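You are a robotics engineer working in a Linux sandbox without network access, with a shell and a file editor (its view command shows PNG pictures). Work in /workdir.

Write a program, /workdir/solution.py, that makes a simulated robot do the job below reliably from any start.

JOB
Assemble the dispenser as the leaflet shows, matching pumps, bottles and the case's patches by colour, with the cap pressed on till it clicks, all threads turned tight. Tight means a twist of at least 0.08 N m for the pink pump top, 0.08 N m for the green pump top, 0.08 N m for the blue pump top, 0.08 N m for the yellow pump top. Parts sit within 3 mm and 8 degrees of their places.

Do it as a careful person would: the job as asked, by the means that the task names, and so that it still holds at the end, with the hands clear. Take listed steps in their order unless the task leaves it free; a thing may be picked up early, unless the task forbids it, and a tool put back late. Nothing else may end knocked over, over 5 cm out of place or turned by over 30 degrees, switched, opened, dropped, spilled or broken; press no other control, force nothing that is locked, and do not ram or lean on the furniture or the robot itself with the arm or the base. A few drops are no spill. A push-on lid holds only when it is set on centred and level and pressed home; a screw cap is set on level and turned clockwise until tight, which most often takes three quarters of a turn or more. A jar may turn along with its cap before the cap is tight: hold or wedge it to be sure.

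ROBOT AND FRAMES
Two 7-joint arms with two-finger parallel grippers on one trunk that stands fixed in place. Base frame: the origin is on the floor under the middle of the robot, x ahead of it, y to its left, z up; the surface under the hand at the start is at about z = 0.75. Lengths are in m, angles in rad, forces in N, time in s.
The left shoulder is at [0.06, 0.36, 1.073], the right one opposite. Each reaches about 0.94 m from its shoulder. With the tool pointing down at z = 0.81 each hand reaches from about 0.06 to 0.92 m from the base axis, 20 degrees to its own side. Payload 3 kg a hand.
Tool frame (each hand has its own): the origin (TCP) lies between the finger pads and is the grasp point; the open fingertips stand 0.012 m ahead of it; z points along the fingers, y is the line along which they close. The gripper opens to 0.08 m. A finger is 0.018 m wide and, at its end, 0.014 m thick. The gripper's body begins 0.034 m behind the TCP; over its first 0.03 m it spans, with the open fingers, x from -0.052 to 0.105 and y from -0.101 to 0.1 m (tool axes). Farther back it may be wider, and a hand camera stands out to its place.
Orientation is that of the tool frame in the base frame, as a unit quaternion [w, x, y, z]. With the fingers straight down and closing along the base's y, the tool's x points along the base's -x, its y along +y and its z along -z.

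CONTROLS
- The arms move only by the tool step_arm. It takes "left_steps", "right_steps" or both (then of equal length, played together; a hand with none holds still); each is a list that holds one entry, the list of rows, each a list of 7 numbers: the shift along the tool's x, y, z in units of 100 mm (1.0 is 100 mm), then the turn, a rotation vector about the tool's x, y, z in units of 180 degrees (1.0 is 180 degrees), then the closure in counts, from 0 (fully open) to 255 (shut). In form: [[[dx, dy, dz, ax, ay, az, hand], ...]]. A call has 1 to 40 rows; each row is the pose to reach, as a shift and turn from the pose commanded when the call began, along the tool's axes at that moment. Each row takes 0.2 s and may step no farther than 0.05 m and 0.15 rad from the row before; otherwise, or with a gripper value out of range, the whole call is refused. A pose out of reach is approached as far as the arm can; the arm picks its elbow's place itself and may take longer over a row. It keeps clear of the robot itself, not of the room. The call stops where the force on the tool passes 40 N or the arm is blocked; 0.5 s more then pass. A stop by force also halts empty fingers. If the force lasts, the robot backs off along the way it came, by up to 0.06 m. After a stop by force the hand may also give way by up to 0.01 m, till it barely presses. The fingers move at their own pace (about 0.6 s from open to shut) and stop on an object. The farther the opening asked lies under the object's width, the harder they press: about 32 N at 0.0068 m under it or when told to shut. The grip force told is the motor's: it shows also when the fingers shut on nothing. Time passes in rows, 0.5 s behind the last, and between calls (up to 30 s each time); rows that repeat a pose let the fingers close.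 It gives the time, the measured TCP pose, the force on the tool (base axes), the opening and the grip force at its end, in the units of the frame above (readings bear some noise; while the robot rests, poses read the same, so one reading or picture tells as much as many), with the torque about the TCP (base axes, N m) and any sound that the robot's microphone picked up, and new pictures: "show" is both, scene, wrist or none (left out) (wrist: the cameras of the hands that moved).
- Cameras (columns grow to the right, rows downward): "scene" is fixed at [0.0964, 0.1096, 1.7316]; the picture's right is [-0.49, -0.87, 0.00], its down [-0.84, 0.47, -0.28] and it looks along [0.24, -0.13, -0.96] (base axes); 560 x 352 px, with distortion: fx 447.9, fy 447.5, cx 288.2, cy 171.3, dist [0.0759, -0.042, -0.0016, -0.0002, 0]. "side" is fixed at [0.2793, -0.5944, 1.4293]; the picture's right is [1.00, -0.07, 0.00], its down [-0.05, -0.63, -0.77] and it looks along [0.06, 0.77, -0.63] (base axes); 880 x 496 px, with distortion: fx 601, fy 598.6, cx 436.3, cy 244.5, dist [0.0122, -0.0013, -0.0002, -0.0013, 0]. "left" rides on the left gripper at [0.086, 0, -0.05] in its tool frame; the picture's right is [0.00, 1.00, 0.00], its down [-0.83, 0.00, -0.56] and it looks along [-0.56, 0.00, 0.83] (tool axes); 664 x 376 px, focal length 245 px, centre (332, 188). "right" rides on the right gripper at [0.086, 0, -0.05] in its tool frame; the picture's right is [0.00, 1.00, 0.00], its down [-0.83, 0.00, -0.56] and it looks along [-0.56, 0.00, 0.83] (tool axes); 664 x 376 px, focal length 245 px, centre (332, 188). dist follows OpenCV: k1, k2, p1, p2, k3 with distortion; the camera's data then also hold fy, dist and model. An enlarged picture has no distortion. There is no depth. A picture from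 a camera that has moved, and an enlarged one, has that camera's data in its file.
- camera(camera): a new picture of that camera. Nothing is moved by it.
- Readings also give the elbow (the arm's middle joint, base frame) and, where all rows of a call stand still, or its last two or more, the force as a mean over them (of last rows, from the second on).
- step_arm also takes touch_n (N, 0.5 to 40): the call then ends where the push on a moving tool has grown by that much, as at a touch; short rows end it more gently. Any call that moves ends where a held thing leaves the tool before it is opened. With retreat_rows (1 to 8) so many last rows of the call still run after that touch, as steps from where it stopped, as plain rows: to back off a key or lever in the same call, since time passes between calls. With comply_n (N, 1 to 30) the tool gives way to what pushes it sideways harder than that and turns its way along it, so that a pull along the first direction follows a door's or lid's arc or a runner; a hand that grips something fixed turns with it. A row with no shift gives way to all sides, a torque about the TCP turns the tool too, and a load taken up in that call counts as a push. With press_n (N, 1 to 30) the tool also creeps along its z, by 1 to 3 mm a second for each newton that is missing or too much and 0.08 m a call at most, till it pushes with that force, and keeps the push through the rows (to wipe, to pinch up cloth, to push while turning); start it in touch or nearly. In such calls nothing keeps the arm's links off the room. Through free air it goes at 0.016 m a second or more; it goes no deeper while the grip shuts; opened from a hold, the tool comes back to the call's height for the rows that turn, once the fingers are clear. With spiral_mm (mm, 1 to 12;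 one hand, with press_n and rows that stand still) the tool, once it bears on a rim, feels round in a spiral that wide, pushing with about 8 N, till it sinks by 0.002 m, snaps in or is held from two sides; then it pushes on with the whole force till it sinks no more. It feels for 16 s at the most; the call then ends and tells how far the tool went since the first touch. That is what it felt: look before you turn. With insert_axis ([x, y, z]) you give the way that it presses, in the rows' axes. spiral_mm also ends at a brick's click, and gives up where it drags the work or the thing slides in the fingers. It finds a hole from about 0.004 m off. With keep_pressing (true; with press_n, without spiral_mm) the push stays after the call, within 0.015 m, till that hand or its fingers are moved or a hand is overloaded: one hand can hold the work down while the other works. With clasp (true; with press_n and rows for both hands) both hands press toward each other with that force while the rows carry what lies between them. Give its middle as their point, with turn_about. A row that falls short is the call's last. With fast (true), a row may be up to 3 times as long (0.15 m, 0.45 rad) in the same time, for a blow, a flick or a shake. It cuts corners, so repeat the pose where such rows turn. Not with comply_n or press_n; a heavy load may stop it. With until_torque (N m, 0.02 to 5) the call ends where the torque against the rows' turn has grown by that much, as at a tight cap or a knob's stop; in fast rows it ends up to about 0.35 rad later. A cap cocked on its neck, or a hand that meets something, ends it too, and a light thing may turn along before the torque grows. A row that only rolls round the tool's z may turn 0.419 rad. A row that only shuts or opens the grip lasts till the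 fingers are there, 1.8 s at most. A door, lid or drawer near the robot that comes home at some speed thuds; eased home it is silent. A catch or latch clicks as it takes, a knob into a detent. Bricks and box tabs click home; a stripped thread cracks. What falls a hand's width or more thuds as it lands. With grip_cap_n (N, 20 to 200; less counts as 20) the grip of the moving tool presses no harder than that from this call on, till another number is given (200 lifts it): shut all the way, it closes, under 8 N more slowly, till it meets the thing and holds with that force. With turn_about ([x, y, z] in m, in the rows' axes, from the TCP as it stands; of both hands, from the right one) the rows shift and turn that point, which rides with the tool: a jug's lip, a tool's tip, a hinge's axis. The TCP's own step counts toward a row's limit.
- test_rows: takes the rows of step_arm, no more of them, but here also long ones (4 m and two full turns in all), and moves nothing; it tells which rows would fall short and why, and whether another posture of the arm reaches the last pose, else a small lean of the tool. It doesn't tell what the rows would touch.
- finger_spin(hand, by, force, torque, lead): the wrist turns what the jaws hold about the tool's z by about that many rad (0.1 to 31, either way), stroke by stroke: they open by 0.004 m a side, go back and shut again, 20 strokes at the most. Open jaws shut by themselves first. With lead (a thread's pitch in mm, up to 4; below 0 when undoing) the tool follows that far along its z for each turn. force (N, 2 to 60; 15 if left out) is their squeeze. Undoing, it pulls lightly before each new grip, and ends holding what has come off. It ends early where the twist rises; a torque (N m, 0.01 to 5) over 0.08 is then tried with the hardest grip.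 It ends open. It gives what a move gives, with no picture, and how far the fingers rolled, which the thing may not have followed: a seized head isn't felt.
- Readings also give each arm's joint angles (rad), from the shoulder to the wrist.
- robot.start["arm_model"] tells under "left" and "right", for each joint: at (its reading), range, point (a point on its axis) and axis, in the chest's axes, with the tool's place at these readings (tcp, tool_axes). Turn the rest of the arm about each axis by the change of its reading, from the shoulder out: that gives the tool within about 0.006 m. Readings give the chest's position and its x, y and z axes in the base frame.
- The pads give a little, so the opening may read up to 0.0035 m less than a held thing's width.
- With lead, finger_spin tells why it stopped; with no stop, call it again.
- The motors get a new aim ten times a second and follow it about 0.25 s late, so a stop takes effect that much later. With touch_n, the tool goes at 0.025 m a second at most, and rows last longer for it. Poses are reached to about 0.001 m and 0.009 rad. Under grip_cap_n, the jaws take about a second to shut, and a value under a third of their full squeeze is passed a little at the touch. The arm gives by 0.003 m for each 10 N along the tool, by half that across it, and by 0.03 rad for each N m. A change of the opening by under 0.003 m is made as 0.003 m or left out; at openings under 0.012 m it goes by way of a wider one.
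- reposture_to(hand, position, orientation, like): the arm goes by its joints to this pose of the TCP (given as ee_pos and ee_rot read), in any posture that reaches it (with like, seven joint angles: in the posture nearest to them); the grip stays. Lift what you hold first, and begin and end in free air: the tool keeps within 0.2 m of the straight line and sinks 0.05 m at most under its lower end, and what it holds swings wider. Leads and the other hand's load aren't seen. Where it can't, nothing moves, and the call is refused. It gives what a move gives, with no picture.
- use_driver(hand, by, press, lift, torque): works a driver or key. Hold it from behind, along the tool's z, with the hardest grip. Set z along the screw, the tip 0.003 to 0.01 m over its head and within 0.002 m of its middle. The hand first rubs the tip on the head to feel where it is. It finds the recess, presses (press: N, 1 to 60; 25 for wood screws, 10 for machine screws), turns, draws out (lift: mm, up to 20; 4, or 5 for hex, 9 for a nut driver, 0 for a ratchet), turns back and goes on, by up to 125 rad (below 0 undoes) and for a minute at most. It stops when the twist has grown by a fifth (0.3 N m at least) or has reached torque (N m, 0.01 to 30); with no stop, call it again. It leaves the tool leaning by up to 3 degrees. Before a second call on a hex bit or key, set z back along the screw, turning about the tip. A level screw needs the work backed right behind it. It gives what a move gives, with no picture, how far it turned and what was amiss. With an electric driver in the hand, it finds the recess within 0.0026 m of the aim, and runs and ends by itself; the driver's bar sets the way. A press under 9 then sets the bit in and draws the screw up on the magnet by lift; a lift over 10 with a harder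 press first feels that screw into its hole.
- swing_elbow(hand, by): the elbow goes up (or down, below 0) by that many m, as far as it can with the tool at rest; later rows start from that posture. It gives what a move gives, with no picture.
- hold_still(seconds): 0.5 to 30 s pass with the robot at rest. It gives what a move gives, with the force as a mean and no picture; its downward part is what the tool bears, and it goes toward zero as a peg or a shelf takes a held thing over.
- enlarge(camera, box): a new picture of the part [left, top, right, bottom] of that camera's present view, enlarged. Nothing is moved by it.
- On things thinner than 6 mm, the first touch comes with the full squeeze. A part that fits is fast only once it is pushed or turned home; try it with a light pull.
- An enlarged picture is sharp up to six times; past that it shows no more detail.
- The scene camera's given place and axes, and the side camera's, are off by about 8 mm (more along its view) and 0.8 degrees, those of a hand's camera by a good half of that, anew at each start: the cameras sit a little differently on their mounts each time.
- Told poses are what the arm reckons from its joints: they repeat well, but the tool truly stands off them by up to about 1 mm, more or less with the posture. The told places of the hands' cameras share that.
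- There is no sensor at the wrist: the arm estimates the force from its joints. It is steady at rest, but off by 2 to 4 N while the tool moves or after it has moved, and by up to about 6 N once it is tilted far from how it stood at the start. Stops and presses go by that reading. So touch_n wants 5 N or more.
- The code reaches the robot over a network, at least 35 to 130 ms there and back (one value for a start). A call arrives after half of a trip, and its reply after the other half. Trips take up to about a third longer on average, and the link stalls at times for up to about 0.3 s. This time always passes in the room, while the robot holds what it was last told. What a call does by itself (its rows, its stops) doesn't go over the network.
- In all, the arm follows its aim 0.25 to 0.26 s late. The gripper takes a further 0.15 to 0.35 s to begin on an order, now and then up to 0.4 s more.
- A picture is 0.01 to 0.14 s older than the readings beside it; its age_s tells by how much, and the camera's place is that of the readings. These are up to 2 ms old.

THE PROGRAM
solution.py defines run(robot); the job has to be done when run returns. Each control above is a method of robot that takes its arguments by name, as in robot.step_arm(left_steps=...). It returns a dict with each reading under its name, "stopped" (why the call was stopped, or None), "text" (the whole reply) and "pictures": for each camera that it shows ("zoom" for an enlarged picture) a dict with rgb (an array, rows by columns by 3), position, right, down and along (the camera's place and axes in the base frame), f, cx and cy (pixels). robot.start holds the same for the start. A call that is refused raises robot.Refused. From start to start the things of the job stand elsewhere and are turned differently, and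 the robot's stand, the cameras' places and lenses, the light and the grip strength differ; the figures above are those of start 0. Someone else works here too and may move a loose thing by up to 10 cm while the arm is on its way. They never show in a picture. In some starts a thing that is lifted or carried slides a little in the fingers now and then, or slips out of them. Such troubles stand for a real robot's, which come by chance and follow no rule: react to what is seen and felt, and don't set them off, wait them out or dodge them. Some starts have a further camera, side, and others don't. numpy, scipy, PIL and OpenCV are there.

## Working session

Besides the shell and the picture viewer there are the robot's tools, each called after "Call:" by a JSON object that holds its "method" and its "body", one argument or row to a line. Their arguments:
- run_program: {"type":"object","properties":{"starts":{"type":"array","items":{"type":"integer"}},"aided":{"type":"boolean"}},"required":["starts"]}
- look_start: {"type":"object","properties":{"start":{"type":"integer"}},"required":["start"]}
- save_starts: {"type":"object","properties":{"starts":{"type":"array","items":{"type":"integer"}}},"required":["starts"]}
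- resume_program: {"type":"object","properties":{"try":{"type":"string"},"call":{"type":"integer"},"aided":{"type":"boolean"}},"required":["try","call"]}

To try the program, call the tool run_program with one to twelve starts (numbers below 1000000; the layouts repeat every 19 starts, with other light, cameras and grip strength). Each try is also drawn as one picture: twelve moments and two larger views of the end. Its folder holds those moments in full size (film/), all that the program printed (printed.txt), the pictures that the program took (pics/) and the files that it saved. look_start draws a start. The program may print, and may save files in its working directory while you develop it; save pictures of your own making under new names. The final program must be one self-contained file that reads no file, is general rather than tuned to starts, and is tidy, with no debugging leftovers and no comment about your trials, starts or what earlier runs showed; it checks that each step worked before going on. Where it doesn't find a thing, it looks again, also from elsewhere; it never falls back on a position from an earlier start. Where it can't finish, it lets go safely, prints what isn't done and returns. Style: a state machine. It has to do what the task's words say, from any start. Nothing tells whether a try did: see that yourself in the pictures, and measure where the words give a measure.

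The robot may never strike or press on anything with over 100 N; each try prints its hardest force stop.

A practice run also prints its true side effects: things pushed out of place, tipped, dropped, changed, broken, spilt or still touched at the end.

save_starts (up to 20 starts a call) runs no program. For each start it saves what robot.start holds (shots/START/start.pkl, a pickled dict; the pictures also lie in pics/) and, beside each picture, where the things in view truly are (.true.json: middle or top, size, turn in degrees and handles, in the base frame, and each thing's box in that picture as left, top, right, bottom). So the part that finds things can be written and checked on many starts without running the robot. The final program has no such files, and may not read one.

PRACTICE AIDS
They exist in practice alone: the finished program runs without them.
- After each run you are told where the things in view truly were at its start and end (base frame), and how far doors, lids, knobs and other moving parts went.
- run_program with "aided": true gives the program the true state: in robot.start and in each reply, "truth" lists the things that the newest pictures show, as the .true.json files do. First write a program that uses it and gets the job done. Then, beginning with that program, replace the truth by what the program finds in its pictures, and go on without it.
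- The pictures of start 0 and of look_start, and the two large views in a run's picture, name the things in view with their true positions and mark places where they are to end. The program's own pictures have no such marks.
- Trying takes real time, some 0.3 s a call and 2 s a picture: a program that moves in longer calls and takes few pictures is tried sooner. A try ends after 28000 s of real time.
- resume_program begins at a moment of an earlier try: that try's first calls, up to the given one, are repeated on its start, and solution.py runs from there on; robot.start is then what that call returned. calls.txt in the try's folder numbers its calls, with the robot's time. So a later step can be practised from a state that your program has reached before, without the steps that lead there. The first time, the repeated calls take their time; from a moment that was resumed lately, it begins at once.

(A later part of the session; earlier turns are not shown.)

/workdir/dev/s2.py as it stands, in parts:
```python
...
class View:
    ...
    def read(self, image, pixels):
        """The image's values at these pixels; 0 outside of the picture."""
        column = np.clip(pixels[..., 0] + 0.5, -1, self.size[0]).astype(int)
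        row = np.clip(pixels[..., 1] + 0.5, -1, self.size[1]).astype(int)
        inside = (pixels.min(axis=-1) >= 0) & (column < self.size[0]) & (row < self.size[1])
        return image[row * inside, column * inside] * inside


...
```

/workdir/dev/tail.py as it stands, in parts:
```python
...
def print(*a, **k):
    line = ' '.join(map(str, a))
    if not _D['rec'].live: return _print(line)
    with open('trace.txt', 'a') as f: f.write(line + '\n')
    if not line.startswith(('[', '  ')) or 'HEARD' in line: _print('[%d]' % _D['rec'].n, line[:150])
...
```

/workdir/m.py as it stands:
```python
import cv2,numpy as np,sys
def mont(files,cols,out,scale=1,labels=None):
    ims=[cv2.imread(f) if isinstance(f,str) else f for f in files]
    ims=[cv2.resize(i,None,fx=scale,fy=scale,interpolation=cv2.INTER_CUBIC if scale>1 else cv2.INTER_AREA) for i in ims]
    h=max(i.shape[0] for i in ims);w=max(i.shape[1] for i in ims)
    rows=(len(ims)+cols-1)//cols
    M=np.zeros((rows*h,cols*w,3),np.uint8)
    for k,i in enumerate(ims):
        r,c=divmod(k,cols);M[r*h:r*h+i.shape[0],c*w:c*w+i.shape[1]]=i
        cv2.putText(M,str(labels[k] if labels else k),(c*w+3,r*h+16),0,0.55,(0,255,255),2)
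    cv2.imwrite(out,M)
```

```bash
cd /workdir; cat dev/s2.py
```

```text
# ------------------------------------------------------------------------------ vision

CAMERA = Pose([0.0862, 0, -0.0507], Rotation.from_matrix(np.array(
    [[0, 1, 0], [-0.8267, 0, -0.5626], [-0.5626, 0, 0.8267]]).T).as_matrix())
PICTURE_SIZE = np.array([664, 376])
FOCAL = 245.2


class Lens:
    """What is learnt about a hand camera: how it sits on its mount, and its colour cast."""

    def __init__(self):
        self.error = Pose()
        self.cast = None
        self.calibrated = False


class View:
    """One picture of a hand camera."""

    def __init__(self, picture, lens, opening):
        self.rgb, self.focal, self.lens = picture["rgb"], picture["f"], lens
        self.centre = np.array([picture["cx"], picture["cy"]]) - 0.5
        self.size = np.array(self.rgb.shape[1::-1])
        axes = np.c_[picture["right"], picture["down"], picture["along"]]
        self.told = Pose(picture["position"], Rotation.from_matrix(axes).as_matrix())
        self.tool = self.told @ CAMERA.inverse()
        self.open = self.without(np.ones(self.rgb.shape[:2], np.uint8),         # 1 where the hand is not in the way
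                                 [self.tool.apply(corners) for corners in finger_blocks(opening)])
        logs = np.log(cv2.GaussianBlur(self.rgb.astype(np.float32), (0, 0), 0.7) + 4)
        light = logs.mean(axis=2)
        if lens.cast is None:
            tint = logs - light[..., None]
            greys = (light > np.percentile(light, 55)) & (np.abs(tint).max(axis=2) < 0.2)
            lens.cast = np.median(tint[greys], axis=0) if greys.any() else np.zeros(3, np.float32)
        red, green, blue = np.moveaxis(logs - lens.cast, 2, 0)
        self.plain = np.dstack([light, (red - green) * 0.707, (red + green - 2 * blue) * 0.408])
        self.maps = {}

    @property
    def camera(self):
        return self.told @ self.lens.error

    def project(self, points):
        camera = self.camera
        local = (points - camera.pos) @ camera.rot
        return local[..., :2] / np.maximum(local[..., 2:], MM) * self.focal + self.centre

    def rays(self, pixels):
        flat = (pixels - self.centre) / self.focal
        return np.concatenate([flat, np.ones_like(flat[..., :1])], axis=-1) @ self.camera.rot.T

    def map(self, material):
        """How much each pixel looks like the material, from 0 to 1."""
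        if material not in self.maps:
            self.maps[material] = np.rint(self.make_map(material) * 255).astype(np.uint8)
        return self.maps[material] / np.float32(255)

    def make_map(self, material):
        light, reddish, yellowish = np.moveaxis(self.plain, 2, 0)
        hue, strength = np.arctan2(yellowish, reddish), np.hypot(reddish, yellowish)

        def near(degrees, width):
            return ramp(np.abs(wrap(hue - degrees * DEG)) / DEG, width + 12, width)

        if material == "yellow":
            return ramp(yellowish - 2.6 * reddish, 0.08, 0.36) * near(85, 18)
        if material == "wood":
            bright = ramp(light - np.percentile(light, 70), -1.3, -0.9)
            return ramp(strength, 0.1, 0.32) * near(66, 10) * bright * (1 - self.map("yellow"))
        if material == "pink":
            return ramp(strength, 0.06, 0.24) * near(3, 22) * ramp(strength, 0.95, 0.7)
        if material == "green":
            return ramp(strength, 0.07, 0.24) * near(151, 34)
        return ramp(strength, 0.06, 0.26) * near(243, 25)

    def blocked(self, point_sets):
        """The same view, less what lies within the outlines of these convex point sets."""
        view = copy.copy(self)
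        view.open = self.without(self.open, point_sets)
        return view

    def without(self, image, point_sets):
        """The image with the outlines of these convex point sets blanked, and a little more."""
        image = image.copy()
        for points in point_sets:
            hull = cv2.convexHull(self.project(points).round().astype(np.int32))
            margin = 1.5 * MM * self.focal / np.linalg.norm(points[0] - self.told.pos)
            cv2.fillConvexPoly(image, hull, 0)
            cv2.polylines(image, [hull], True, 0, int(2 * margin) + 1)
        return image

    def read(self, image, pixels):
        """The image's values at these pixels; 0 outside of the picture."""
        column = np.clip(pixels[..., 0] + 0.5, -1, self.size[0]).astype(int)
        row = np.clip(pixels[..., 1] + 0.5, -1, self.size[1]).astype(int)
        inside = (pixels.min(axis=-1) >= 0) & (column < self.size[0]) & (row < self.size[1])
        return image[row * inside, column * inside] * inside


def matched_features(views):
    """Rows of two view numbers and one feature's ray in each of those cameras' axes."""
    sift = cv2.SIFT_create(1500, contrastThreshold=0.02, enable_precise_upscale=True)
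    features = []
    for view in views:
        keys, codes = sift.detectAndCompute(cv2.cvtColor(view.rgb, cv2.COLOR_RGB2GRAY), None)
        features.append(([(np.array(key.pt) - view.centre) / view.focal for key in keys], codes))
    rows = []
    for i, j in itertools.combinations(range(len(views)), 2):
        (first, first_codes), (second, second_codes) = features[i], features[j]
        if np.linalg.norm(views[i].told.pos - views[j].told.pos) < 0.02 or min(len(first), len(second)) < 2:
            continue
        for best, other in cv2.BFMatcher().knnMatch(first_codes, second_codes, k=2):
            if best.distance < 0.75 * other.distance:
                rows.append((i, j, *first[best.queryIdx], 1, *second[best.trainIdx], 1))
    return np.array(rows).reshape(-1, 8)


def calibrate(lens, views):
    """Find how the camera sits on its mount, so that matched features' rays meet.

    Returns the points where they meet."""
    rows = matched_features(views)
    first, second = rows[:, :2].T.astype(int)
    told_pos, told_rot = np.array([v.told.pos for v in views]), np.array([v.told.rot for v in views])
    focals = np.array([view.focal for view in views])

    def rays(error):
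        pos, rot = told_pos + told_rot @ error[:3], told_rot @ turn(error[3:])
        return (pos, rot, np.einsum("nij,nj->ni", rot[first], rows[:, 2:5]),
                np.einsum("nij,nj->ni", rot[second], rows[:, 5:8]))

    def misses(error):
        pos, rot, a, b = rays(error)
        base = pos[second] - pos[first]
        across_a, across_b = np.cross(base, a), np.cross(base, b)
        in_b = np.einsum("nij,ni->nj", rot[second], across_a)[:, :2] / focals[second, None]
        in_a = np.einsum("nij,ni->nj", rot[first], across_b)[:, :2] / focals[first, None]
        return (across_a * b).sum(axis=1) / np.sqrt((in_a ** 2).sum(axis=1) + (in_b ** 2).sum(axis=1))

    if len(rows) < 100:
        return np.zeros((0, 3))
    error = np.zeros(6)
    for scale in (4, 1, 0.3):
        error = least_squares(misses, error, loss="cauchy", f_scale=scale, x_scale=MM).x
    good = np.abs(misses(error)) < 1
    if good.sum() >= 100:
        lens.error, lens.calibrated = Pose(error[:3], turn(error[3:])), True
    pos, _, a, b = rays(error)
    across = np.cross(a, b)
    depth = (np.cross(pos[second] - pos[first], b) * across).sum(axis=1) / (across ** 2).sum(axis=1)
    good &= (depth > 0.05) & (np.linalg.norm(across, axis=1) > 0.15)
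    return (pos[first] + a * depth[:, None])[good]


def chunks(count, size=4000):
    return [slice(start, start + size) for start in range(0, count, size)]


def spot_scores(shape, places, rotations, views, maps):
    """How well the shape's spots match the pictures' colours at each of these poses, up to 1."""
    gained, possible = np.zeros((2, len(places)))
    for view, view_maps in zip(views, maps):
        for material, weight, points, normal in shape.spots:
            for chunk in chunks(len(places)):
                world = places[chunk, None] + points @ rotations[chunk].swapaxes(1, 2)
                pixels = view.project(world)
                seen = view.read(view.open, pixels).astype(float)
                if normal is not None:
                    facing = (unit(view.camera.pos - world[:, 0]) * (rotations[chunk] @ normal)).sum(axis=1)
                    seen *= np.clip(facing, 0, 0.5)[:, None] * 2
                gained[chunk] += weight * (view.read(view_maps[material], pixels) * seen).sum(axis=1)
                possible[chunk] += max(weight, 0) * seen.sum(axis=1)
    return gained / np.maximum(possible, 0.4 * possible.max() + 1e-9)


def distinct(scores, middles, axes, distance, count):
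    """The numbers of the best scores, leaving out those that are much the same as a better one."""
    best = []
    for index in np.argsort(-scores)[:3000]:
        near = np.linalg.norm(middles[best] - middles[index], axis=1) < distance
        if not (near & (axes[best] @ axes[index] > 0.5)).any():
            best.append(index)
        if len(best) == count:
            break
    return best


def search(shape, floors, turns, views, allowed, explained=(), count=3, leaning=False, effort=1):
    """The likeliest poses of a shape anywhere in the views, with their scores.

    It rests with its lowest point on one of the floors, turned in about one of these ways;
    if it is leaning, its slope and height may differ from those.  What other things explain doesn't count."""
    rng = np.random.default_rng(0)

    def unexplained(view, material):
        parts = [part for thing in explained for part in thing.parts(material, view.told.pos)]
        return view.without(view.map(material), parts).astype(np.float16)

    def depths(rotations):
        return -np.concatenate([(rotations[chunk, 2] @ shape.points.T).min(axis=1) for chunk in chunks(len(rotations))])

    materials = {spot[0] for spot in shape.spots}
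    maps = [{material: unexplained(view, material) for material in materials} for view in views]
    anchors = [(material, points) for material, weight, points, _ in shape.spots if weight > 0]
    drawn = []
    for (view, view_maps), (material, anchor) in itertools.product(zip(views, maps), anchors):
        pixels = np.argwhere(view_maps[material] > 0.6)[:, ::-1]
        if len(pixels):
            draws = min(20 * len(pixels), 16000 // (len(views) * len(anchors))) * effort
            rays = view.rays(rng.choice(pixels, draws))
            floor, rotations = rng.choice(floors, draws), rng.choice(turns, draws)
            offsets = np.einsum("nij,nj->ni", rotations, rng.choice(anchor, draws))
            far = (floor + depths(rotations) + offsets[:, 2] - view.camera.pos[2]) / np.minimum(rays[:, 2], -0.05)
            drawn.append((view.camera.pos + rays * far[:, None] - offsets, rotations, floor))
    if not drawn:
        return []
    places, rotations, floor = (np.concatenate(column) for column in zip(*drawn))
    for spread in (1, 0.5, 0.25, None):
        places[:, 2] = floor + depths(rotations)
        middles = places + rotations @ shape.middle
        keep = allowed(places + rotations @ anchors[0][1].mean(axis=0))
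        places, rotations, middles, floor = places[keep], rotations[keep], middles[keep], floor[keep]
        if not len(places):
            return []
        scores = spot_scores(shape, places, rotations, views, maps)
        best = distinct(scores, middles, rotations[:, :, 2], 0.4 * shape.radius, 9 + 3 * effort if spread else count)
        if spread is None:
            return [(scores[i], Pose(places[i], rotations[i])) for i in best]
        noise = rng.normal(size=(len(best), 300 if leaning else 80, 5)) * [1, 1, 1, leaning, leaning] * spread
        noise[:, 0] = 0
        best, noise = np.repeat(best, noise.shape[1]), noise.reshape(-1, 5)
        rotations = turn(noise[:, 2:3] * Z * 8 * DEG) @ rotations[best] @ turn(noise[:, 3:4] * Y * 8 * DEG)
        places = middles[best] + noise[:, :3] * [1, 1, 0] * 0.1 * shape.radius - rotations @ shape.middle
        floor = np.maximum(floor[best] + noise[:, 4] * 4 * MM, TABLE)


def outline_scores(shape, places, rotations, views, explained):
    """How well a box's edges match edges in the pictures at each of these poses."""
    half, height = shape.points[:, 0].max(), shape.points[:, 2].max()
    one_side = [([half, along * half, z], Y) for along, z in
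                ((-0.6, height), (0, height), (0.6, height), (-0.4, 0), (0.4, 0))]
    one_side += [([0.96 * half, 0.96 * half, share * height], Z) for share in (0.3, 0.7)]
    points, tangents = np.vstack([np.array(one_side) @ turn(Z * k * 90 * DEG) for k in range(4)]).swapaxes(0, 1)
    solids = [piece for thing in explained for piece in thing.pieces]
    gained, possible = np.zeros((2, len(places)))
    for view in views:
        plain = cv2.GaussianBlur(view.plain, (0, 0), 0.8)
        right, down = (cv2.Sobel(plain, -1, *order) / 2 for order in ((1, 0), (0, 1)))
        slopes = [np.linalg.norm(right * np.sin(a) - down * np.cos(a), axis=2) for a in np.arange(8) * np.pi / 8]
        slack = np.ones([2 * int(3 * MM * view.focal / (view.told.pos[2] - TABLE)) + 1] * 2)
        edges = [ramp(cv2.GaussianBlur(slopes[k] - 1.5 * slopes[k - 4], (0, 0), 1.2), 0, 0.05) for k in range(8)]
        edges = np.array([cv2.dilate(view.without(edge, solids), slack) for edge in edges])
        for chunk in chunks(len(places)):
            world = places[chunk, None] + points @ rotations[chunk].swapaxes(1, 2)
            pixels = view.project(world)
            along = view.project(world + tangents * MM @ rotations[chunk].swapaxes(1, 2)) - pixels
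            kind = np.rint(np.arctan2(along[..., 1], along[..., 0]) * 8 / np.pi).astype(int) % 8
            column, row = np.moveaxis(np.clip(pixels + 0.5, 0, view.size - 1).astype(int), 2, 0)
            seen = view.read(view.open, pixels)
            gained[chunk] += (edges[kind, row, column] * seen).sum(axis=1)
            possible[chunk] += seen.sum(axis=1)
    return gained / np.maximum(possible, 0.5 * possible.max() + 1e-9)


def along_loop(points, eye, spacing):
    """Points along a closed line, evenly spaced as the eye sees it, and its direction at each."""
    sides = np.roll(points, -1, axis=0) - points
    lengths = np.linalg.norm(np.cross(sides, unit(points + sides / 2 - eye)), axis=1)
    ends = np.cumsum(lengths)
    walked = np.arange(spacing / 2, ends[-1], spacing)
    side = np.searchsorted(ends, walked)
    shares = 1 - (ends[side] - walked) / lengths[side]
    return points[side] + sides[side] * shares[:, None], unit(sides[side])


def visible_edges(shape, pose, view, others):
    """For each material: points on the shape's edges that show in the view, and the
    directions in the picture in which the material ends there."""
    eye = pose.inverse().apply(view.camera.pos)
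    loops = []
    for solid in shape.solids:
        if solid.material:
            pixels = view.project(pose.apply(solid.points)).astype(np.float32)
            loops.append((solid, solid.points[cv2.convexHull(pixels, returnPoints=False)[:, 0]], 1))
    loops += [(mark, mark.points, mark.sign) for mark in shape.marks
              if unit(eye - mark.points[0]) @ mark.normal > 0.2]
    spacing = np.clip(shape.radius / 35, 1.5 * MM, 4 * MM)
    edges = {}
    for owner, loop, sign in loops:
        points, directions = along_loop(loop, eye, spacing)
        keep = np.ones(len(points), bool)
        if isinstance(owner, Solid) and owner.material in COLOURS:
            keep &= ~owner.glares(eye, points, directions)
        for solid in shape.solids:
            if solid is not owner:
                merges = isinstance(owner, Solid) and solid.material == owner.material
                keep &= ~solid.hides(eye, points, 9 if merges else 0.995)
        area = cv2.contourArea(view.project(pose.apply(loop)).astype(np.float32), True)
        edges.setdefault(owner.material, []).append(
            np.c_[points, directions * sign * np.sign(area)][keep])
    for material, rows in edges.items():
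        rows = np.vstack(rows)
        points = pose.apply(rows[:, :3])
        pixels = view.project(points)
        keep = (view.read(view.open, pixels) > 0) & ((pixels > 4) & (pixels < view.size - 5)).all(axis=1)
        for thing in others:
            local = thing.pose.inverse()
            for solid in thing.shape.solids:
                keep &= ~solid.hides(local.apply(view.camera.pos), local.apply(points), 0.99)
        if keep.any():
            tangents = unit(view.project(points + rows[:, 3:] @ pose.rot.T * 0.1 * MM) - pixels)[keep]
            yield material, points[keep], pixels[keep], np.c_[tangents[:, 1], -tangents[:, 0]]


PROFILE = np.arange(-23, 24)


def edge_peaks(view, material, pixels, normals, steps):
    """Along each normal: how strong an edge there is at each step, and exactly where."""
    line = pixels[:, None] + normals[:, None] * (steps[:, None] * PROFILE)[..., None]
    lines = [(line + aside * normals[:, None, ::-1] * [1, -1]).astype(np.float32)
             for aside in (-2.4, -0.8, 0.8, 2.4)]

    def fall(image, gap):
        values = np.mean([cv2.remap(image, line, None, cv2.INTER_LINEAR, borderMode=cv2.BORDER_REPLICATE)
                          for line in lines], axis=0)
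        return values[:, :-2 * gap] - values[:, 2 * gap:]

    contrast = fall(view.plain, 2)
    contrast = contrast[..., 0] if material == "light" else np.linalg.norm(contrast, axis=2)
    before, here, after = contrast[:, :-2], contrast[:, 1:-1], contrast[:, 2:]
    if material == "plain":
        strength = ramp(here, 0.02, 0.12)
    elif material == "light":
        strength = ramp(here, 0.03, 0.25)
    else:
        strength = ramp(fall(view.map(material), 3), 0.05, 0.4)
    offset = np.clip((before - after) / (2 * (before - 2 * here + after) - 1e-9), -0.5, 0.5)
    return strength * ((here >= before) & (here > after)), PROFILE[3:-3] + offset


def fit(shape, guess, views, spread, others=(), pivot=None, axes=None):
    """Move a shape from the guessed pose till its edges lie on those in the views.

    spread: how far the guess may be off, in mm and degrees, along and about the axes
    through the pivot.  Returns the pose and the share of its edges that were found."""
    rng = np.random.default_rng(0)
    spread = np.array(spread, float) * ([MM] * 3 + [DEG] * 3)
    pivot = guess.pos if pivot is None else pivot
    axes = np.eye(3) if axes is None else axes

    def posed(change):
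        shift, rotation = (change * spread).reshape(2, 3) @ axes.T
        return guess.turned(rotation, pivot).shifted(shift)

    reach = max(spread[:3].max(), spread[3:].max() * shape.radius, 2 * MM)
    change, quality = np.zeros(6), 0.0
    for stage, blur in enumerate(np.geomspace(reach / 2.5, 0.5 * MM, 4)):
        pose, pieces = posed(change), []
        nudges = [posed(change + 1e-3 * one) @ pose.inverse() for one in np.eye(6)]
        for view in views:
            for material, points, pixels, normals in visible_edges(shape, pose, view, others):
                scale = view.focal / ((points - view.camera.pos) @ view.camera.axis)
                steps = np.maximum(0.7, blur * scale / 2)
                slopes = np.stack([((view.project(nudge.apply(points)) - pixels) * normals).sum(axis=1)
                                   for nudge in nudges], axis=1) * 1e3 / steps[:, None]
                trust = steps ** 2 / (0.6 ** 2 + (0.25 * MM * scale) ** 2) / 10
                pieces.append((slopes, trust, *edge_peaks(view, material, pixels, normals, steps)))
        if sum(len(piece[1]) for piece in pieces) < 15:
            return guess, 0.0
        slopes, trust, strength, where = (np.concatenate(column) for column in zip(*pieces))
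        step = np.zeros(6)
        if stage < 2:
            trials = np.vstack([np.zeros(6), rng.normal(size=(1500, 6)) * (1.2, 0.45)[stage]])
            some = rng.permutation(len(slopes))[:500]
            gains = (strength[some, None] * np.exp(-(PROFILE[:, None] - where[some, None]) ** 2 / 8)).max(axis=2)
            lands = np.clip(np.rint(trials @ slopes[some].T), PROFILE[0], PROFILE[-1]).astype(int) - PROFILE[0]
            scores = gains[np.arange(len(some)), lands].mean(axis=1) - 0.004 * ((change + trials) ** 2).sum(axis=1)
            step = trials[scores.argmax()]
        for _ in range(6):
            pull = strength * np.exp(-(where - (slopes @ step)[:, None]) ** 2 / 8)
            target = (pull * where).sum(axis=1) / (pull.sum(axis=1) + 1e-9)
            weighted = slopes.T * (pull.max(axis=1) * trust)
            step = np.linalg.solve(weighted @ slopes + np.eye(6), weighted @ target - change)
        change, quality = change + step, pull.max(axis=1).mean()
    return posed(change), quality
```

```bash
cd /workdir; cat dev/state.py; cat dev/tail.py; cat dev/replay.py; cat dev/tr.py; ls runs | tail -60 | tr '\n' ' '
```

```text
"""exec(open('/workdir/dev/state.py').read()); table,views,truth=state(run,until): table as after the survey ending before `until`, with current code"""
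import os,sys,pickle,time
sys.path.insert(0,'/workdir'); sys.path.insert(0,'/workdir/dev')
for _f in ('s1','s2','s3','s4','s5'): exec(compile(open(f'/workdir/dev/{_f}.py').read(),_f+'.py','exec'))
import replay as _R
from m import mont
np.set_printoptions(precision=4,suppress=True,linewidth=200)
def surveys(run):
    L=_R.entries(run); pics=_R.pictures(run,L); out=[]; last=-99
    for i in sorted(pics):
        if L[i][0]=='camera' and i+1 in pics and L[i+1][0]=='enlarge' and L[i+1][1]['box']==[166,94,498,282]:
            if i-last>4: out.append([])
            out[-1]+=[i,i+1]; last=i
    return L,pics,[s for s in out if len(s)>5]
def state(run,until,update=True):
    L,pics,S=surveys(run); lens=Lens()
    def views(calls):
        out=[]
        for i in calls:
            w=next(L[j][2]['left_grip_width'] for j in range(i,-1,-1) if 'left_grip_width' in L[j][2])
            out.append(View(dict(list(L[i][2]['pictures'].values())[0],rgb=cv2.imread(pics[i])[...,::-1].copy()),lens,w))
        return out
    f=f'/tmp/state_{run}.pkl'; P=lambda p:None if p is None else (p.pos,p.rot)
    if not os.path.exists(f):
        V0=views([i for i in sorted(pics) if i<=S[0][-1]]); t=Table(); t.find(t.board,V0[:2]); t.leaflet=Leaflet.among(calibrate(lens,V0),V0); t.update(V0)
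        lens.error=lens.error.shifted(Z@CAMERA.rot*t.height_error(V0)); t.update(V0)
        pickle.dump(dict(lens=(P(lens.error),lens.cast),leaflet=(P(t.leaflet.pose),t.leaflet.margin),things={x.name:P(x.pose) for x in t.all_things()}),open(f,'wb'))
    d=pickle.load(open(f,'rb')); lens.error=Pose(*d['lens'][0]); lens.cast=d['lens'][1]; lens.calibrated=True
    calls=[s for s in S if s[-1]<=until][-1]; truth={}
    for n,k,e in L[:calls[-1]+1]:
        if not isinstance(e,str):
            for x in e.get('truth') or []: truth[x['name']]=x
    t=Table(); t.leaflet=Leaflet(Pose(*d['leaflet'][0]),d['leaflet'][1]); first={x['name']:x for x in L[0][2].get('truth') or []}
    for x in t.all_things():
        x.put(d['things'][x.name] and Pose(*d['things'][x.name])); k=key(x.name)
        x.handled=bool(k in truth and k in first and np.linalg.norm(np.subtract(truth[k]["centre"],first[k]["centre"]))>0.01)
    for c in COLOURS:
        b,p=truth[key(c+' bottle')],truth[key(c+' pump')]
        if np.linalg.norm(np.subtract(b['centre'],p['centre']))<0.02:
            del t.pumps[c]; t.tight.add(c); t.bottles[c].shape=dispenser_shape(c,PUMP_TIGHT)
            if abs(b['centre'][2]-0.797)<0.002 and np.linalg.norm(np.subtract(b['centre'],truth['dispenser case']['centre'])[:2])<0.02: t.bottles[c].put(Pose(t.home(t.bottles[c])[1]),t.case)
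    V=views(calls)
    if update: t.update(V)
    return t,V,truth
def key(n): return {'board': 'bottle board', 'rack': 'pump rack', 'case': 'dispenser case', 'cap': 'dispenser cap'}.get(n) or n.replace('bottle', 'travel bottle').replace('pump', 'pump top')
class Fake:
    class Refused(Exception): pass
    start={}
def decide(table):
    job=Job(Fake()); job.table=table; Arm.reaches=lambda *a:True; Arm.wound_up=False; t0=time.time()
    try: st=job.decide()
    except Setback as e: print('   SETBACK',e,'%.1fs'%(time.time()-t0)); return job
    a=job.arm
    if st==job.change_arms: print('  ',job.step,'change arms'); return job
    p,q=job.grasp_pose(0),job.tool_at(0)
    print('  ',job.step,job.action.__name__,'grasp',(job.grasp.tool.pos/MM).round(0),'yaw %.0f lean %.0f'%(a.yaw(p)/DEG,180-p.tilt/DEG),'-> yaw %.0f lean %.0f'%(a.yaw(q)/DEG,180-q.tilt/DEG),job.goal.host.name if job.goal.host else (job.goal.pose.pos,round(job.goal.pose.tilt/DEG)),job.grasp.width,'%.1fs'%(time.time()-t0))
    return job
def relief_picture(table,thing):
    r=Relief(table); h=np.clip(r.heights/0.13*255,0,255).astype(np.uint8); im=cv2.applyColorMap(h,cv2.COLORMAP_JET)
    if thing.pose is not None:
        for p in thing.pieces: cv2.polylines(im,[r.bare.outline(p)],True,(255,255,255),1)
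    return im[::-1,::-1][150:700,250:950].copy()
def draw(view,items,others=(),crop=380,gain=1.3): return _R.draw(globals(),view,items,others,crop,gain)


# ======================= DEV TAIL (not part of the final program) =======================
import pickle, time, os
np.set_printoptions(precision=4, suppress=True, linewidth=200)
class _Rec:
    def __init__(s, robot):
        s._r = robot; s.Refused = robot.Refused; s.start = robot.start; s.truth = {}; s.n = 0; s.t = 0
        s.live = getattr(robot, 'replay', False) is not True; s.note('start', {}, robot.start)
    def dump(s, x):
        if s.live:
            with open('log.pkl', 'ab') as f: pickle.dump(x, f)
    def note(s, name, kw, r):
        for t in r.get('truth') or []: s.truth[t['name']] = t
        s.t = r.get('time_s', s.t); s.last = r
        if r.get('heard') and s.n: print('      HEARD', r['heard'], 'call', s.n)
        e = dict(r); e['pictures'] = {k: {a: b for a, b in v.items() if a != 'rgb'} for k, v in r.get('pictures', {}).items()}
        s.dump((name, kw, e))
    def __getattr__(s, name):
        def call(**kw):
            s.n += 1
            if s.live and time.time() - _D['t0'] > 3300: raise SystemError('WATCHDOG')
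            try: r = getattr(s._r, name)(**kw)
            except s.Refused as x:
                s.dump((name, kw, str(x))); raise
            s.note(name, kw, r); return r
        return call
_D = {}
def _err(thing, pose):
    rec = _D['rec']; n = thing.name
    key = {'board': 'bottle board', 'rack': 'pump rack', 'case': 'dispenser case', 'cap': 'dispenser cap'}.get(n) or n.replace('bottle', 'travel bottle').replace('pump', 'pump top')
    t = rec.truth.get(key)
    if pose is None: return 'none'
    s = '%s y%.0f t%.1f' % (pose.pos.round(4), pose.yaw / DEG, pose.tilt / DEG)
    if t is None: return s
    dz = {'bottle': 0.0445, 'pump': -0.0185, 'case': 0.03, 'cap': 0.0345, 'board': 0.013, 'rack': 0.044}[n.split()[-1]]
    e = (pose.apply(Z * dz) - t['centre']) / MM
    per = 360 if n.split()[-1] in ('pump', 'case', 'board', 'rack') else 90
    return s + ' ERR %s yaw %.0f tilt %s' % (e.round(1), wrap(pose.yaw / DEG - t['yaw'] - 90, per), t.get('tilt'))
def _wrap(cls, name, after):
    f = getattr(cls, name)
    @functools.wraps(f)
    def g(*a, **k):
        r = f(*a, **k); after(r, *a, **k); return r
    setattr(cls, name, g)
def _state(name):
    f = getattr(Job, name)
    def g(job):
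        rec = _D['rec']
        print('[%d t=%.0f r=%.0f] %s: %s' % (rec.n, rec.t, time.time() - _D['t0'], name, job.step), flush=True)
        if name in ('approach',) or (name == 'carry' and job.thing.held):
            g_ = job.grasp; a = job.arm
            if name == 'approach': p = job.grasp_pose(0); print('    grasp', g_.tool.pos, 'yaw %.0f lean %.0f w %.3f' % (a.yaw(p) / DEG, 180 - p.tilt / DEG, g_.width))
            else: p = job.tool_at(0); print('    goal', job.goal.pose.pos, 'yaw %.0f lean %.0f w %.4f' % (a.yaw(p) / DEG, 180 - p.tilt / DEG, a.opening))
        r = f(job)
        if name == 'survey':
            for t in job.table.all_things(): print('    ', t.name, _err(t, t.pose))
        return r
    setattr(Job, name, g)
for _n in ('prepare survey decide unwind change_arms approach drag grip carry insert press release check screw recover put_back let_go give_up finish').split():
    if hasattr(Job, _n): _state(_n)
_fit = fit
def fit(shape, guess, views, spread, others=(), pivot=None, axes=None):
    r = _fit(shape, guess, views, spread, others, pivot, axes); _D['q'] = r[1]
    _D['qq'] = _D.get('qq', [])[-1:] + [round(r[1], 2)]
    if 'hook' in _D: _D['hook'](shape, guess, views, spread, others, r, pivot, axes)
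    return r
def _m(r, table, thing, guess, views, *a, **k):
    if len(views) <= 3: print('    measure', thing.name, 'q %.2f' % r[1], 'moved', ((r[0].pos - guess.pos) / MM).round(1), _err(thing, r[0]))
_wrap(Table, 'measure', _m)
_wrap(Job, 'sight_load', lambda r, job, *a: print('    load q', *_D['qq'], 'in hand', (job.thing.place.pos / MM).round(1), _err(job.thing, job.thing.pose)))
_wrap(Arm, 'settle', lambda r, arm, target, *a: print('    settle miss', ((arm.pose.pos - target.pos) / MM).round(1)))
_wrap(Arm, 'feel', lambda r, arm, target, *a, **k: print('    feel', bool(r), 'left', ((arm.pose.pos - target.pos) / MM).round(1), arm.reading[arm.name + '_wrist_force']))
_wrap(Arm, 'reaches', lambda r, *a: r or print('    not reachable', str(_D['rec'].last.get(a[0].name + ' hand would fall short'))[:200]))
_wrap(Arm, 'call', lambda r, arm, control, **k: control == 'finger_spin' and print('    spin', r['stopped'], r.get('fingers rolled'), r.get('strokes'), arm.pose.pos))
DROP = {}
_in_case = Job.in_case; _skipped = set(); _decide = Job.decide
Job.in_case = lambda job, colour: _in_case(job, colour) or colour in _skipped
def _skipping_decide(job):
    if DROP and not job.load and job.thing is not None and job.setbacks[job.step] >= 4:
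        print('SKIP', job.step)
        if job.thing.colour is None: return job.give_up
        _skipped.add(job.thing.colour); job.step = 'skip'
    if _skipped and job.clicked: return job.give_up
    return _decide(job)
Job.decide = _skipping_decide
_play = Arm.play
def _dropping_play(arm, rows, **options):
    d = _D.get('drop')
    if not d or options or len(rows) < 5 or not _D['rec'].live: return _play(arm, rows, **options)
    _D['drop'] = None; k = max(1, int(d * (len(rows) - 1))); c = max(0, int(255 * (1 - (arm.opening + 0.012) / 0.08)))
    print('DROP', _D['job'].thing.name, 'row', k, 'of', len(rows))
    _play(arm, rows[:k] + [r[:6] + [c] for r in (rows + rows[-1:] * 3)[k:k + 4]][:40 - k]); _play(arm, [[0] * 6 + [255]] * 2)
    return 'the held thing left the tool'
Arm.play = _dropping_play
_travel = Job.travel
def _dropping_travel(job, target):
    _D['job'] = job; rng = _D['rng']; kind = job.thing.name.split()[-1] if not job.table.is_dispenser(job.thing) else 'dispenser'
    if job.load and _D['drops'] < DROP.get('most', 0) and rng.random() < DROP.get(kind, 0) and job.setbacks[job.step] == 0:
        _D['drop'] = rng.uniform(0.15, 1); _D['drops'] += 1
    try: _travel(job, target)
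    finally: _D['drop'] = None
Job.travel = _dropping_travel
_run = run
_print = print; _brief = []
def print(*a, **k):
    line = ' '.join(map(str, a))
    if not _D['rec'].live: return _print(line)
    with open('trace.txt', 'a') as f: f.write(line + '\n')
    if not line.startswith(('[', '  ')) or 'HEARD' in line: _print('[%d]' % _D['rec'].n, line[:150])
def run(robot):
    _D['t0'] = time.time(); _D['rec'] = _Rec(robot); _D['drops'] = 0
    _D['rng'] = np.random.default_rng(int(robot.start['pictures']['scene'].get('rgb', Z).sum()))
    _run(_D['rec'])
    if _D['rec'].live:
        print('END calls %d t=%.0f r=%.0f' % (_D['rec'].n, _D['rec'].t, time.time() - _D['t0']))
"""python: R=Replay('014_start0'); R.run(until=110) -> R.fits (call, shape, guess, views, spread, others, result)"""
import sys,pickle,cv2,numpy as np,copy,io,contextlib
sys.path.insert(0,'/workdir'); from m import mont
class Stop(BaseException): pass
def entries(run):
    out=[]
    with open(f'/workdir/runs/{run}/log.pkl','rb') as f:
        while True:
            try: out.append(pickle.load(f))
            except Exception: return out
def pictures(run,L):
    import glob
    fs=[f for f in sorted(glob.glob(f'/workdir/runs/{run}/pics/*.png'),key=lambda f:int(f.split('/')[-1].split('_')[0])) if not f.split('/')[-1].startswith('000_')]
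    calls=[i for i,(n,k,e) in enumerate(L) if i and not isinstance(e,str) and e['pictures']]
    return dict(zip(calls,fs))
class Robot:
    replay=True
    class Refused(Exception): pass
    def __init__(s,run,until): s.L=entries(run); s.P=pictures(run,s.L); s.start=s.L[0][2]; s.n=0; s.until=until
    def __getattr__(s,name):
        if name.startswith('__'): raise AttributeError(name)
        def call(**kw):
            s.n+=1
            if s.n>s.until or s.n>=len(s.L): raise Stop()
            n,k,e=s.L[s.n]
            if {n,name}!={'camera','enlarge'} and n!=name: print('DIVERGED at',s.n,n,name,file=sys.stderr); raise Stop()
            if isinstance(e,str): raise s.Refused(e)
            e=dict(e)
            if e['pictures']:
                p=dict(list(e['pictures'].values())[0],rgb=cv2.imread(s.P[s.n])[...,::-1].copy()); e['pictures']={k:p for k in('left','right','zoom')}
            return e
        return call
def replay(run,until=10**6,src=None,quiet=True,hook=None):
    import types
    mod=types.ModuleType('sol'); sys.modules['sol']=mod; G=mod.__dict__
    exec(compile(open(src or f'/workdir/runs/{run}/solution.py').read(),'solution.py','exec'),G)
    fits=[]; rb=Robot(run,until)
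    def h(shape,guess,views,spread,others,r,pivot=None,axes=None):
        if len(views)<=3:
            rec=G['_D']['rec']; oth=[]
            for o in others: t=G['Thing'](o.name,o.shape); t.put(o.pose); oth.append(t)
            name=[t.name for t in G['_D']['job'].table.all_things() if t.shape is shape]
            fits.append(dict(call=rb.n,name=name[0] if name else '?',shape=shape,guess=guess,views=list(views),spread=spread,others=oth,pose=r[0],q=r[1],truth=dict(rec.truth),pivot=pivot,axes=axes))
    G['_D']['hook']=hook or h
    init=G['Job'].__init__
    def i2(job,r): init(job,r); G['_D']['job']=job
    G['Job'].__init__=i2
    with contextlib.redirect_stdout(io.StringIO() if quiet else sys.stdout):
        try: G['run'](rb)
        except Stop: pass
    return G,fits
def draw(G,view,items,others=(),crop=380,gain=1.4):
    im=np.clip(view.rgb[...,::-1]*gain,0,255).astype(np.uint8)
    P=[px for shape,pose in items for m,pts,px,n in G['visible_edges'](shape,pose,view,others)]
    P=np.vstack(P) if P else np.array([[332.,188]])
    c=(P.min(0)+P.max(0))/2; h=(P.max(0)-P.min(0)).max()/2*1.15+6; k=crop/2/h; o=c-h
    im=cv2.warpAffine(im,np.array([[k,0,-o[0]*k],[0,k,-o[1]*k]]),(crop,crop),flags=cv2.INTER_CUBIC)
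    for p in ((P-o)*k).round().astype(int): cv2.circle(im,tuple(map(int,p)),1,(0,0,255),-1)
    return im
def sheet(G,fits,out='/workdir/v1.png',cols=4,crop=380):
    mont([draw(G,f['views'][-1],[(f['shape'],f['pose'])],f['others'],crop) for f in fits],cols,out,1,['%d %s q%.2f'%(f['call'],f['name'],f['q']) for f in fits])
import sys,re,pickle
sys.path.insert(0,'/workdir/dev'); from replay import entries
run,a,b=sys.argv[1],int(sys.argv[2]),int(sys.argv[3]); on=False; st=''
for l in open(f'/workdir/runs/{run}/trace.txt'):
    m=re.match(r'\[(\d+) t=(\d+).*\] (\w+): (.*)',l)
    if m: on=a<=int(m[1])<=b; st=m[3]
    if not on or (m and st in('decide','recover','grip','release','insert','check')) or l.startswith('    settle'): continue
    if l.startswith('     ') and 'HEARD' not in l and not any(k in l for k in sys.argv[4:]): continue
    print(re.sub(r' r=\d+','',re.sub(r'\s+',' ',l))[:135])
017_start44 017_start50 018_start22 018_start27 018_start28 018_start29 018_start30 018_start32 018_start33 018_start63 019_start20 019_start24 019_start31 019_start34 019_start35 019_start36 019_start40 019_start56 020_start101 020_start102 020_start103 020_start104 020_start105 020_start106 020_start107 020_start108 021_start114 021_start116 021_start119 021_start128 022_start132 022_start134 022_start135 022_start136 022_start139 022_start143 022_start145 022_start151 023_start190 023_start194 023_start195 023_start197 023_start199 023_start203 023_start204 023_start205 023_start206 023_start207 024_start194 024_start210 024_start211 024_start212 024_start213 024_start215 024_start217 024_start219 024_start220 024_start221 024_start227 024_start232 
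```

```bash
cd /workdir; tail -40 runs/024_start219/trace.txt | cut -c1-260
```

```text
    measure case q 0.75 moved [ 0.2 -0.8  0. ] [ 0.4028 -0.0406  0.75  ] y-21 t0.0 ERR [-0.2  0.4  0. ] yaw -0 tilt 0
    settle miss [ 0.1 -0.2  0.1]
    feel False left [-0.4  0.3 -0.3] [1.2, 1.3, -2.3]
    measure case q 1.07 moved [-0.4  0.6  0. ] [ 0.4024 -0.04    0.75  ] y-22 t0.0 ERR [0.4 1.  0. ] yaw 0 tilt 0
    settle miss [-0.5 -0.2  0.4]
    feel True left [ 0.3 -0.5 13.1] [0.1, 1.4, -1.0]
    feel True left [ 0.4 -0.7 13.1] [-0.1, 1.6, 0.8]
    load q 0.71 0.47 in hand [-0.5  0.2 53.4] [ 0.4012 -0.0391  0.8696] y-22 t0.1 ERR [ 2.2 -0.2 -1.9] yaw 0 tilt 2
    measure case q 0.74 moved [-2.6  0.1  0. ] [ 0.3998 -0.0399  0.75  ] y-23 t0.0 ERR [-0.2  0.1  0. ] yaw -1 tilt 0
    settle miss [-0.3 -0.2  0.2]
    feel False left [-0.1  1.1 -0.1] [2.5, 1.1, -2.6]
    measure case q 1.07 moved [-0.2  0.4  0. ] [ 0.3996 -0.0395  0.75  ] y-23 t0.0 ERR [0.6 0.5 0. ] yaw 0 tilt 0
    settle miss [ 0.2  0.3 -0.3]
    feel True left [ 0.5 -0.2 12.6] [1.4, 2.4, -2.0]
    feel True left [ 0.2 -0.2 12.5] [2.1, 1.3, -2.0]
    load q 0.73 0.44 in hand [-0.5  0.3 53.4] [ 0.3994 -0.0381  0.8699] y-23 t0.2 ERR [ 2.6 -1.1 -1.6] yaw 1 tilt 2
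    measure case q 0.78 moved [-0.9 -0.6  0. ] [ 0.3987 -0.0401  0.75  ] y-24 t0.0 ERR [-0.3 -0.1  0. ] yaw 0 tilt 0
    settle miss [0.1 0.1 0.7]
    feel False left [-0.1 -0.  -0.4] [1.7, 0.0, -3.1]
    measure case q 1.07 moved [-0.4  0.4  0. ] [ 0.3983 -0.0397  0.75  ] y-24 t0.0 ERR [0.3 0.3 0. ] yaw 0 tilt 0
    settle miss [0.2 0.5 0.1]
    feel True left [ 0.2  0.6 12.9] [0.6, 1.3, -2.1]
    feel True left [ 0.5 -0.  12.8] [0.2, 1.5, -2.0]
    load q 0.75 0.43 in hand [-0.5  0.3 53.4] [ 0.3979 -0.0409  0.87  ] y-24 t0.4 ERR [ 3.1 -1.  -1.5] yaw 0 tilt 2
    measure case q 0.76 moved [-0.5 -1.3  0. ] [ 0.3978 -0.041   0.75  ] y-24 t0.0 ERR [0.8 0.  0. ] yaw 0 tilt 0
    settle miss [ 0.4 -0.2 -0.2]
    feel False left [-0.4 -0.1 -0.1] [0.9, 1.7, -3.0]
    measure case q 1.07 moved [-0.3  0.4  0. ] [ 0.3975 -0.0406  0.75  ] y-24 t0.0 ERR [0.5 0.4 0. ] yaw -0 tilt 0
    settle miss [-0.   0.   0.1]
    feel True left [ 1.1 -0.8  4. ] [1.2, 0.8, -0.5]
[383 t=755 r=2021] press: move the cap to the case
      HEARD snap call 384
    feel True left [-0.5  0.2 15. ] [1.0, 0.2, -0.8]
[384 t=758 r=2024] release: move the cap to the case
[386 t=762 r=2027] check: move the cap to the case
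    measure cap q 0.77 moved [-0.3 -0.2 -1.6] [ 0.3972 -0.0408  0.7984] y-25 t0.8 ERR [ 0.6 -0.2 -2.1] yaw 0 tilt 0
[387 t=762 r=2028] decide: move the cap to the case
[387 t=762 r=2028] finish: move the cap to the case
The dispenser is assembled.
END calls 388 t=764 r=2029
```

```bash
cd /workdir; for r in runs/020_* runs/022_* runs/024_*; do [ -f $r/trace.txt ] || continue; python3 - $r <<'E'
import sys,re
L=open(sys.argv[1]+'/trace.txt').read().split('\n')
i=[k for k,l in enumerate(L) if 'approach: move the cap' in l]
if i:
    seg=L[i[0]:]
    m=[l for l in seg if 'measure cap' in l][:2]
    lo=[l for l in seg if 'load q' in l]
    n=sum('load q' in l for l in seg)-1
    f=lambda l:re.sub(r'\s+',' ',l[l.index(' t',l.index('] y')):])
    print(sys.argv[1][5:],'tries',n,'| appr',f(m[-1]),'| carry',f(lo[0]),'| aim',f(lo[1]) if len(lo)>1 else '')
E
done
```

```text
020_start101 tries 1 | appr  t0.0 ERR [-0.5 -0.3 0.5] yaw 0 tilt 0 | carry  t0.5 ERR [-0.6 -0.3 -0.2] yaw 0 tilt 0 | aim  t0.3 ERR [-1.2 -0.6 -0.1] yaw 0 tilt 1
020_start102 tries 1 | appr  t14.5 ERR [ 2.7 -1.2 -1.6] yaw 0 tilt 14 | carry  t15.2 ERR [ 3. -1.5 -1.4] yaw 0 tilt 14 | aim  t1.0 ERR [ 0.9 -1.1 -2.3] yaw -0 tilt 2
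020_start103 tries 1 | appr  t0.0 ERR [-0.3 0.8 0.5] yaw -1 tilt 0 | carry  t0.5 ERR [-0.4 0.4 -0.8] yaw -1 tilt 0 | aim  t0.3 ERR [-0.5 -0.2 -0.1] yaw -0 tilt 1
020_start104 tries 1 | appr  t0.0 ERR [ 0.6 -1.6 0.5] yaw 0 tilt 0 | carry  t0.9 ERR [ 1. -0.7 -0.3] yaw 1 tilt 0 | aim  t1.8 ERR [ 1. -0.9 -0.4] yaw -0 tilt 1
020_start105 tries 1 | appr  t0.0 ERR [-1.2 0.1 0.5] yaw -0 tilt 0 | carry  t0.8 ERR [-1.2 0. -0.3] yaw -0 tilt 0 | aim  t0.5 ERR [-0.9 0.6 0.2] yaw 1 tilt 1
020_start106 tries 1 | appr  t0.0 ERR [0.8 0.4 0.5] yaw -0 tilt 0 | carry  t0.4 ERR [ 0.6 -0.2 0.2] yaw -0 tilt 0 | aim  t0.3 ERR [ 0.3 -0.5 -0.7] yaw -0 tilt 0
020_start107 tries 1 | appr  t13.4 ERR [ 1. -0. -0.3] yaw -1 tilt 14 | carry  t14.3 ERR [ 1.2 -0.4 0. ] yaw -1 tilt 14 | aim  t0.9 ERR [ 1. -0.3 -0.3] yaw -0 tilt 0
020_start108 tries 1 | appr  t0.3 ERR [-1.4 0.8 -0.9] yaw 0 tilt 0 | carry  t0.4 ERR [-1.8 0.7 -1.7] yaw 0 tilt 0 | aim  t0.1 ERR [-1.2 0.5 -2.4] yaw 0 tilt 0
022_start132 tries 1 | appr  t0.1 ERR [ 0.5 0.9 -0.7] yaw 0 tilt 0 | carry  t0.3 ERR [ 0.5 0.7 -1.4] yaw -0 tilt 0 | aim  t0.2 ERR [ 0.1 0.4 -0.9] yaw -1 tilt 0
022_start134 tries 1 | appr  t0.0 ERR [-0.6 -1. 0.5] yaw 0 tilt 0 | carry  t0.6 ERR [-0.4 -0.9 -0.4] yaw 0 tilt 0 | aim  t0.1 ERR [-0.7 -0.8 -0.4] yaw -0 tilt 1
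022_start135 tries 1 | appr  t0.8 ERR [-0.5 -0.1 -0.1] yaw 0 tilt 0 | carry  t0.9 ERR [-0.2 -0.2 -0.9] yaw -0 tilt 0 | aim  t0.5 ERR [-0.6 -0.4 -0.9] yaw -0 tilt 1
022_start136 tries 1 | appr  t0.4 ERR [-0. -1. -0.3] yaw 0 tilt 0 | carry  t0.7 ERR [ 0.5 -0.6 -0.5] yaw -1 tilt 0 | aim  t0.1 ERR [ 0.2 -0.8 -0.4] yaw 0 tilt 1
022_start139 tries 1 | appr  t0.4 ERR [-0.3 -0.6 -2. ] yaw 0 tilt 0 | carry  t0.7 ERR [ 0.7 -1.2 -2.8] yaw 0 tilt 0 | aim  t0.3 ERR [-0.1 -1.4 -2.7] yaw 0 tilt 0
022_start143 tries 1 | appr  t0.6 ERR [ 0.6 0.3 -0.6] yaw -0 tilt 0 | carry  t0.5 ERR [ 0.4 0.5 -0.8] yaw 0 tilt 0 | aim  t0.1 ERR [ 0. -0.3 -1.4] yaw 0 tilt 0
022_start145 tries 1 | appr  t13.3 ERR [ 0.1 -0.9 -0.7] yaw -1 tilt 14 | carry  t14.0 ERR [-0.2 -1.4 -0.2] yaw -1 tilt 14 | aim  t0.3 ERR [-0.6 -0.8 -0.4] yaw 0 tilt 1
022_start151 tries 1 | appr  t0.0 ERR [-0.5 -0.5 0.5] yaw 0 tilt 0 | carry  t0.8 ERR [-0.1 0.3 -0.6] yaw 0 tilt 0 | aim  t2.1 ERR [-0.2 0.1 0.1] yaw 0 tilt 1
024_start194 tries 1 | appr  t0.0 ERR [-0.9 -0.4 0.5] yaw -0 tilt 0 | carry  t0.7 ERR [-1. -0.4 -0.1] yaw -0 tilt 0 | aim  t0.2 ERR [-0.5 -0.3 -0.4] yaw 0 tilt 1
024_start210 tries 1 | appr  t0.0 ERR [-0.7 0.5 0.5] yaw -0 tilt 0 | carry  t0.8 ERR [-0.3 0.3 -0.5] yaw 0 tilt 0 | aim  t0.5 ERR [-0.2 0. -0.2] yaw -1 tilt 1
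024_start211 tries 1 | appr  t0.3 ERR [ 0.8 0. -1. ] yaw -0 tilt 0 | carry  t0.7 ERR [ 1.7 -0.3 -1.1] yaw -0 tilt 0 | aim  t1.3 ERR [ 0.8 -0.5 -1.4] yaw -0 tilt 0
024_start212 tries 1 | appr  t0.1 ERR [-0.6 -0. -0.3] yaw -0 tilt 0 | carry  t0.7 ERR [-0.1 0.4 -0.4] yaw -1 tilt 0 | aim  t0.2 ERR [-0.1 0.5 -0.8] yaw 0 tilt 1
024_start215 tries 1 | appr  t0.4 ERR [ 2.3 1. -3.4] yaw -0 tilt 0 | carry  t0.7 ERR [ 2.2 1.5 -3.4] yaw -0 tilt 0 | aim  t0.4 ERR [ 2.1 -0.6 -3.9] yaw 0 tilt 1
024_start217 tries 1 | appr  t0.1 ERR [-0.8 -0.7 -0.2] yaw 0 tilt 0 | carry  t0.6 ERR [-0.4 -0.6 -0.8] yaw 1 tilt 0 | aim  t1.5 ERR [-0.1 0.2 -0.6] yaw 0 tilt 0
024_start219 tries 7 | appr  t1.8 ERR [ 2. 0.4 -1.8] yaw 0 tilt 0 | carry  t0.5 ERR [ 2. 0.1 -3. ] yaw -0 tilt 0 | aim  t2.0 ERR [ 2.3 -0.2 -1.8] yaw 1 tilt 0
024_start221 tries 1 | appr  t13.6 ERR [1.3 0.6 0.8] yaw -0 tilt 14 | carry  t14.3 ERR [ 1.2 -0.1 1.4] yaw -1 tilt 14 | aim  t0.3 ERR [ 0.5 -0.2 0.7] yaw 0 tilt 0
024_start227 tries 1 | appr  t0.0 ERR [ 0.1 -0.4 0.5] yaw -1 tilt 0 | carry  t0.9 ERR [ 0.6 0.3 -0.2] yaw 0 tilt 0 | aim  t2.3 ERR [1. 0.2 0.9] yaw 0 tilt 1
024_start232 tries 1 | appr  t0.0 ERR [ 0.1 -0. 0.5] yaw -0 tilt 0 | carry  t0.7 ERR [ 1. 0.2 -0.3] yaw -0 tilt 0 | aim  t0.1 ERR [ 0.3 -0.6 -0.6] yaw -0 tilt 0
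```

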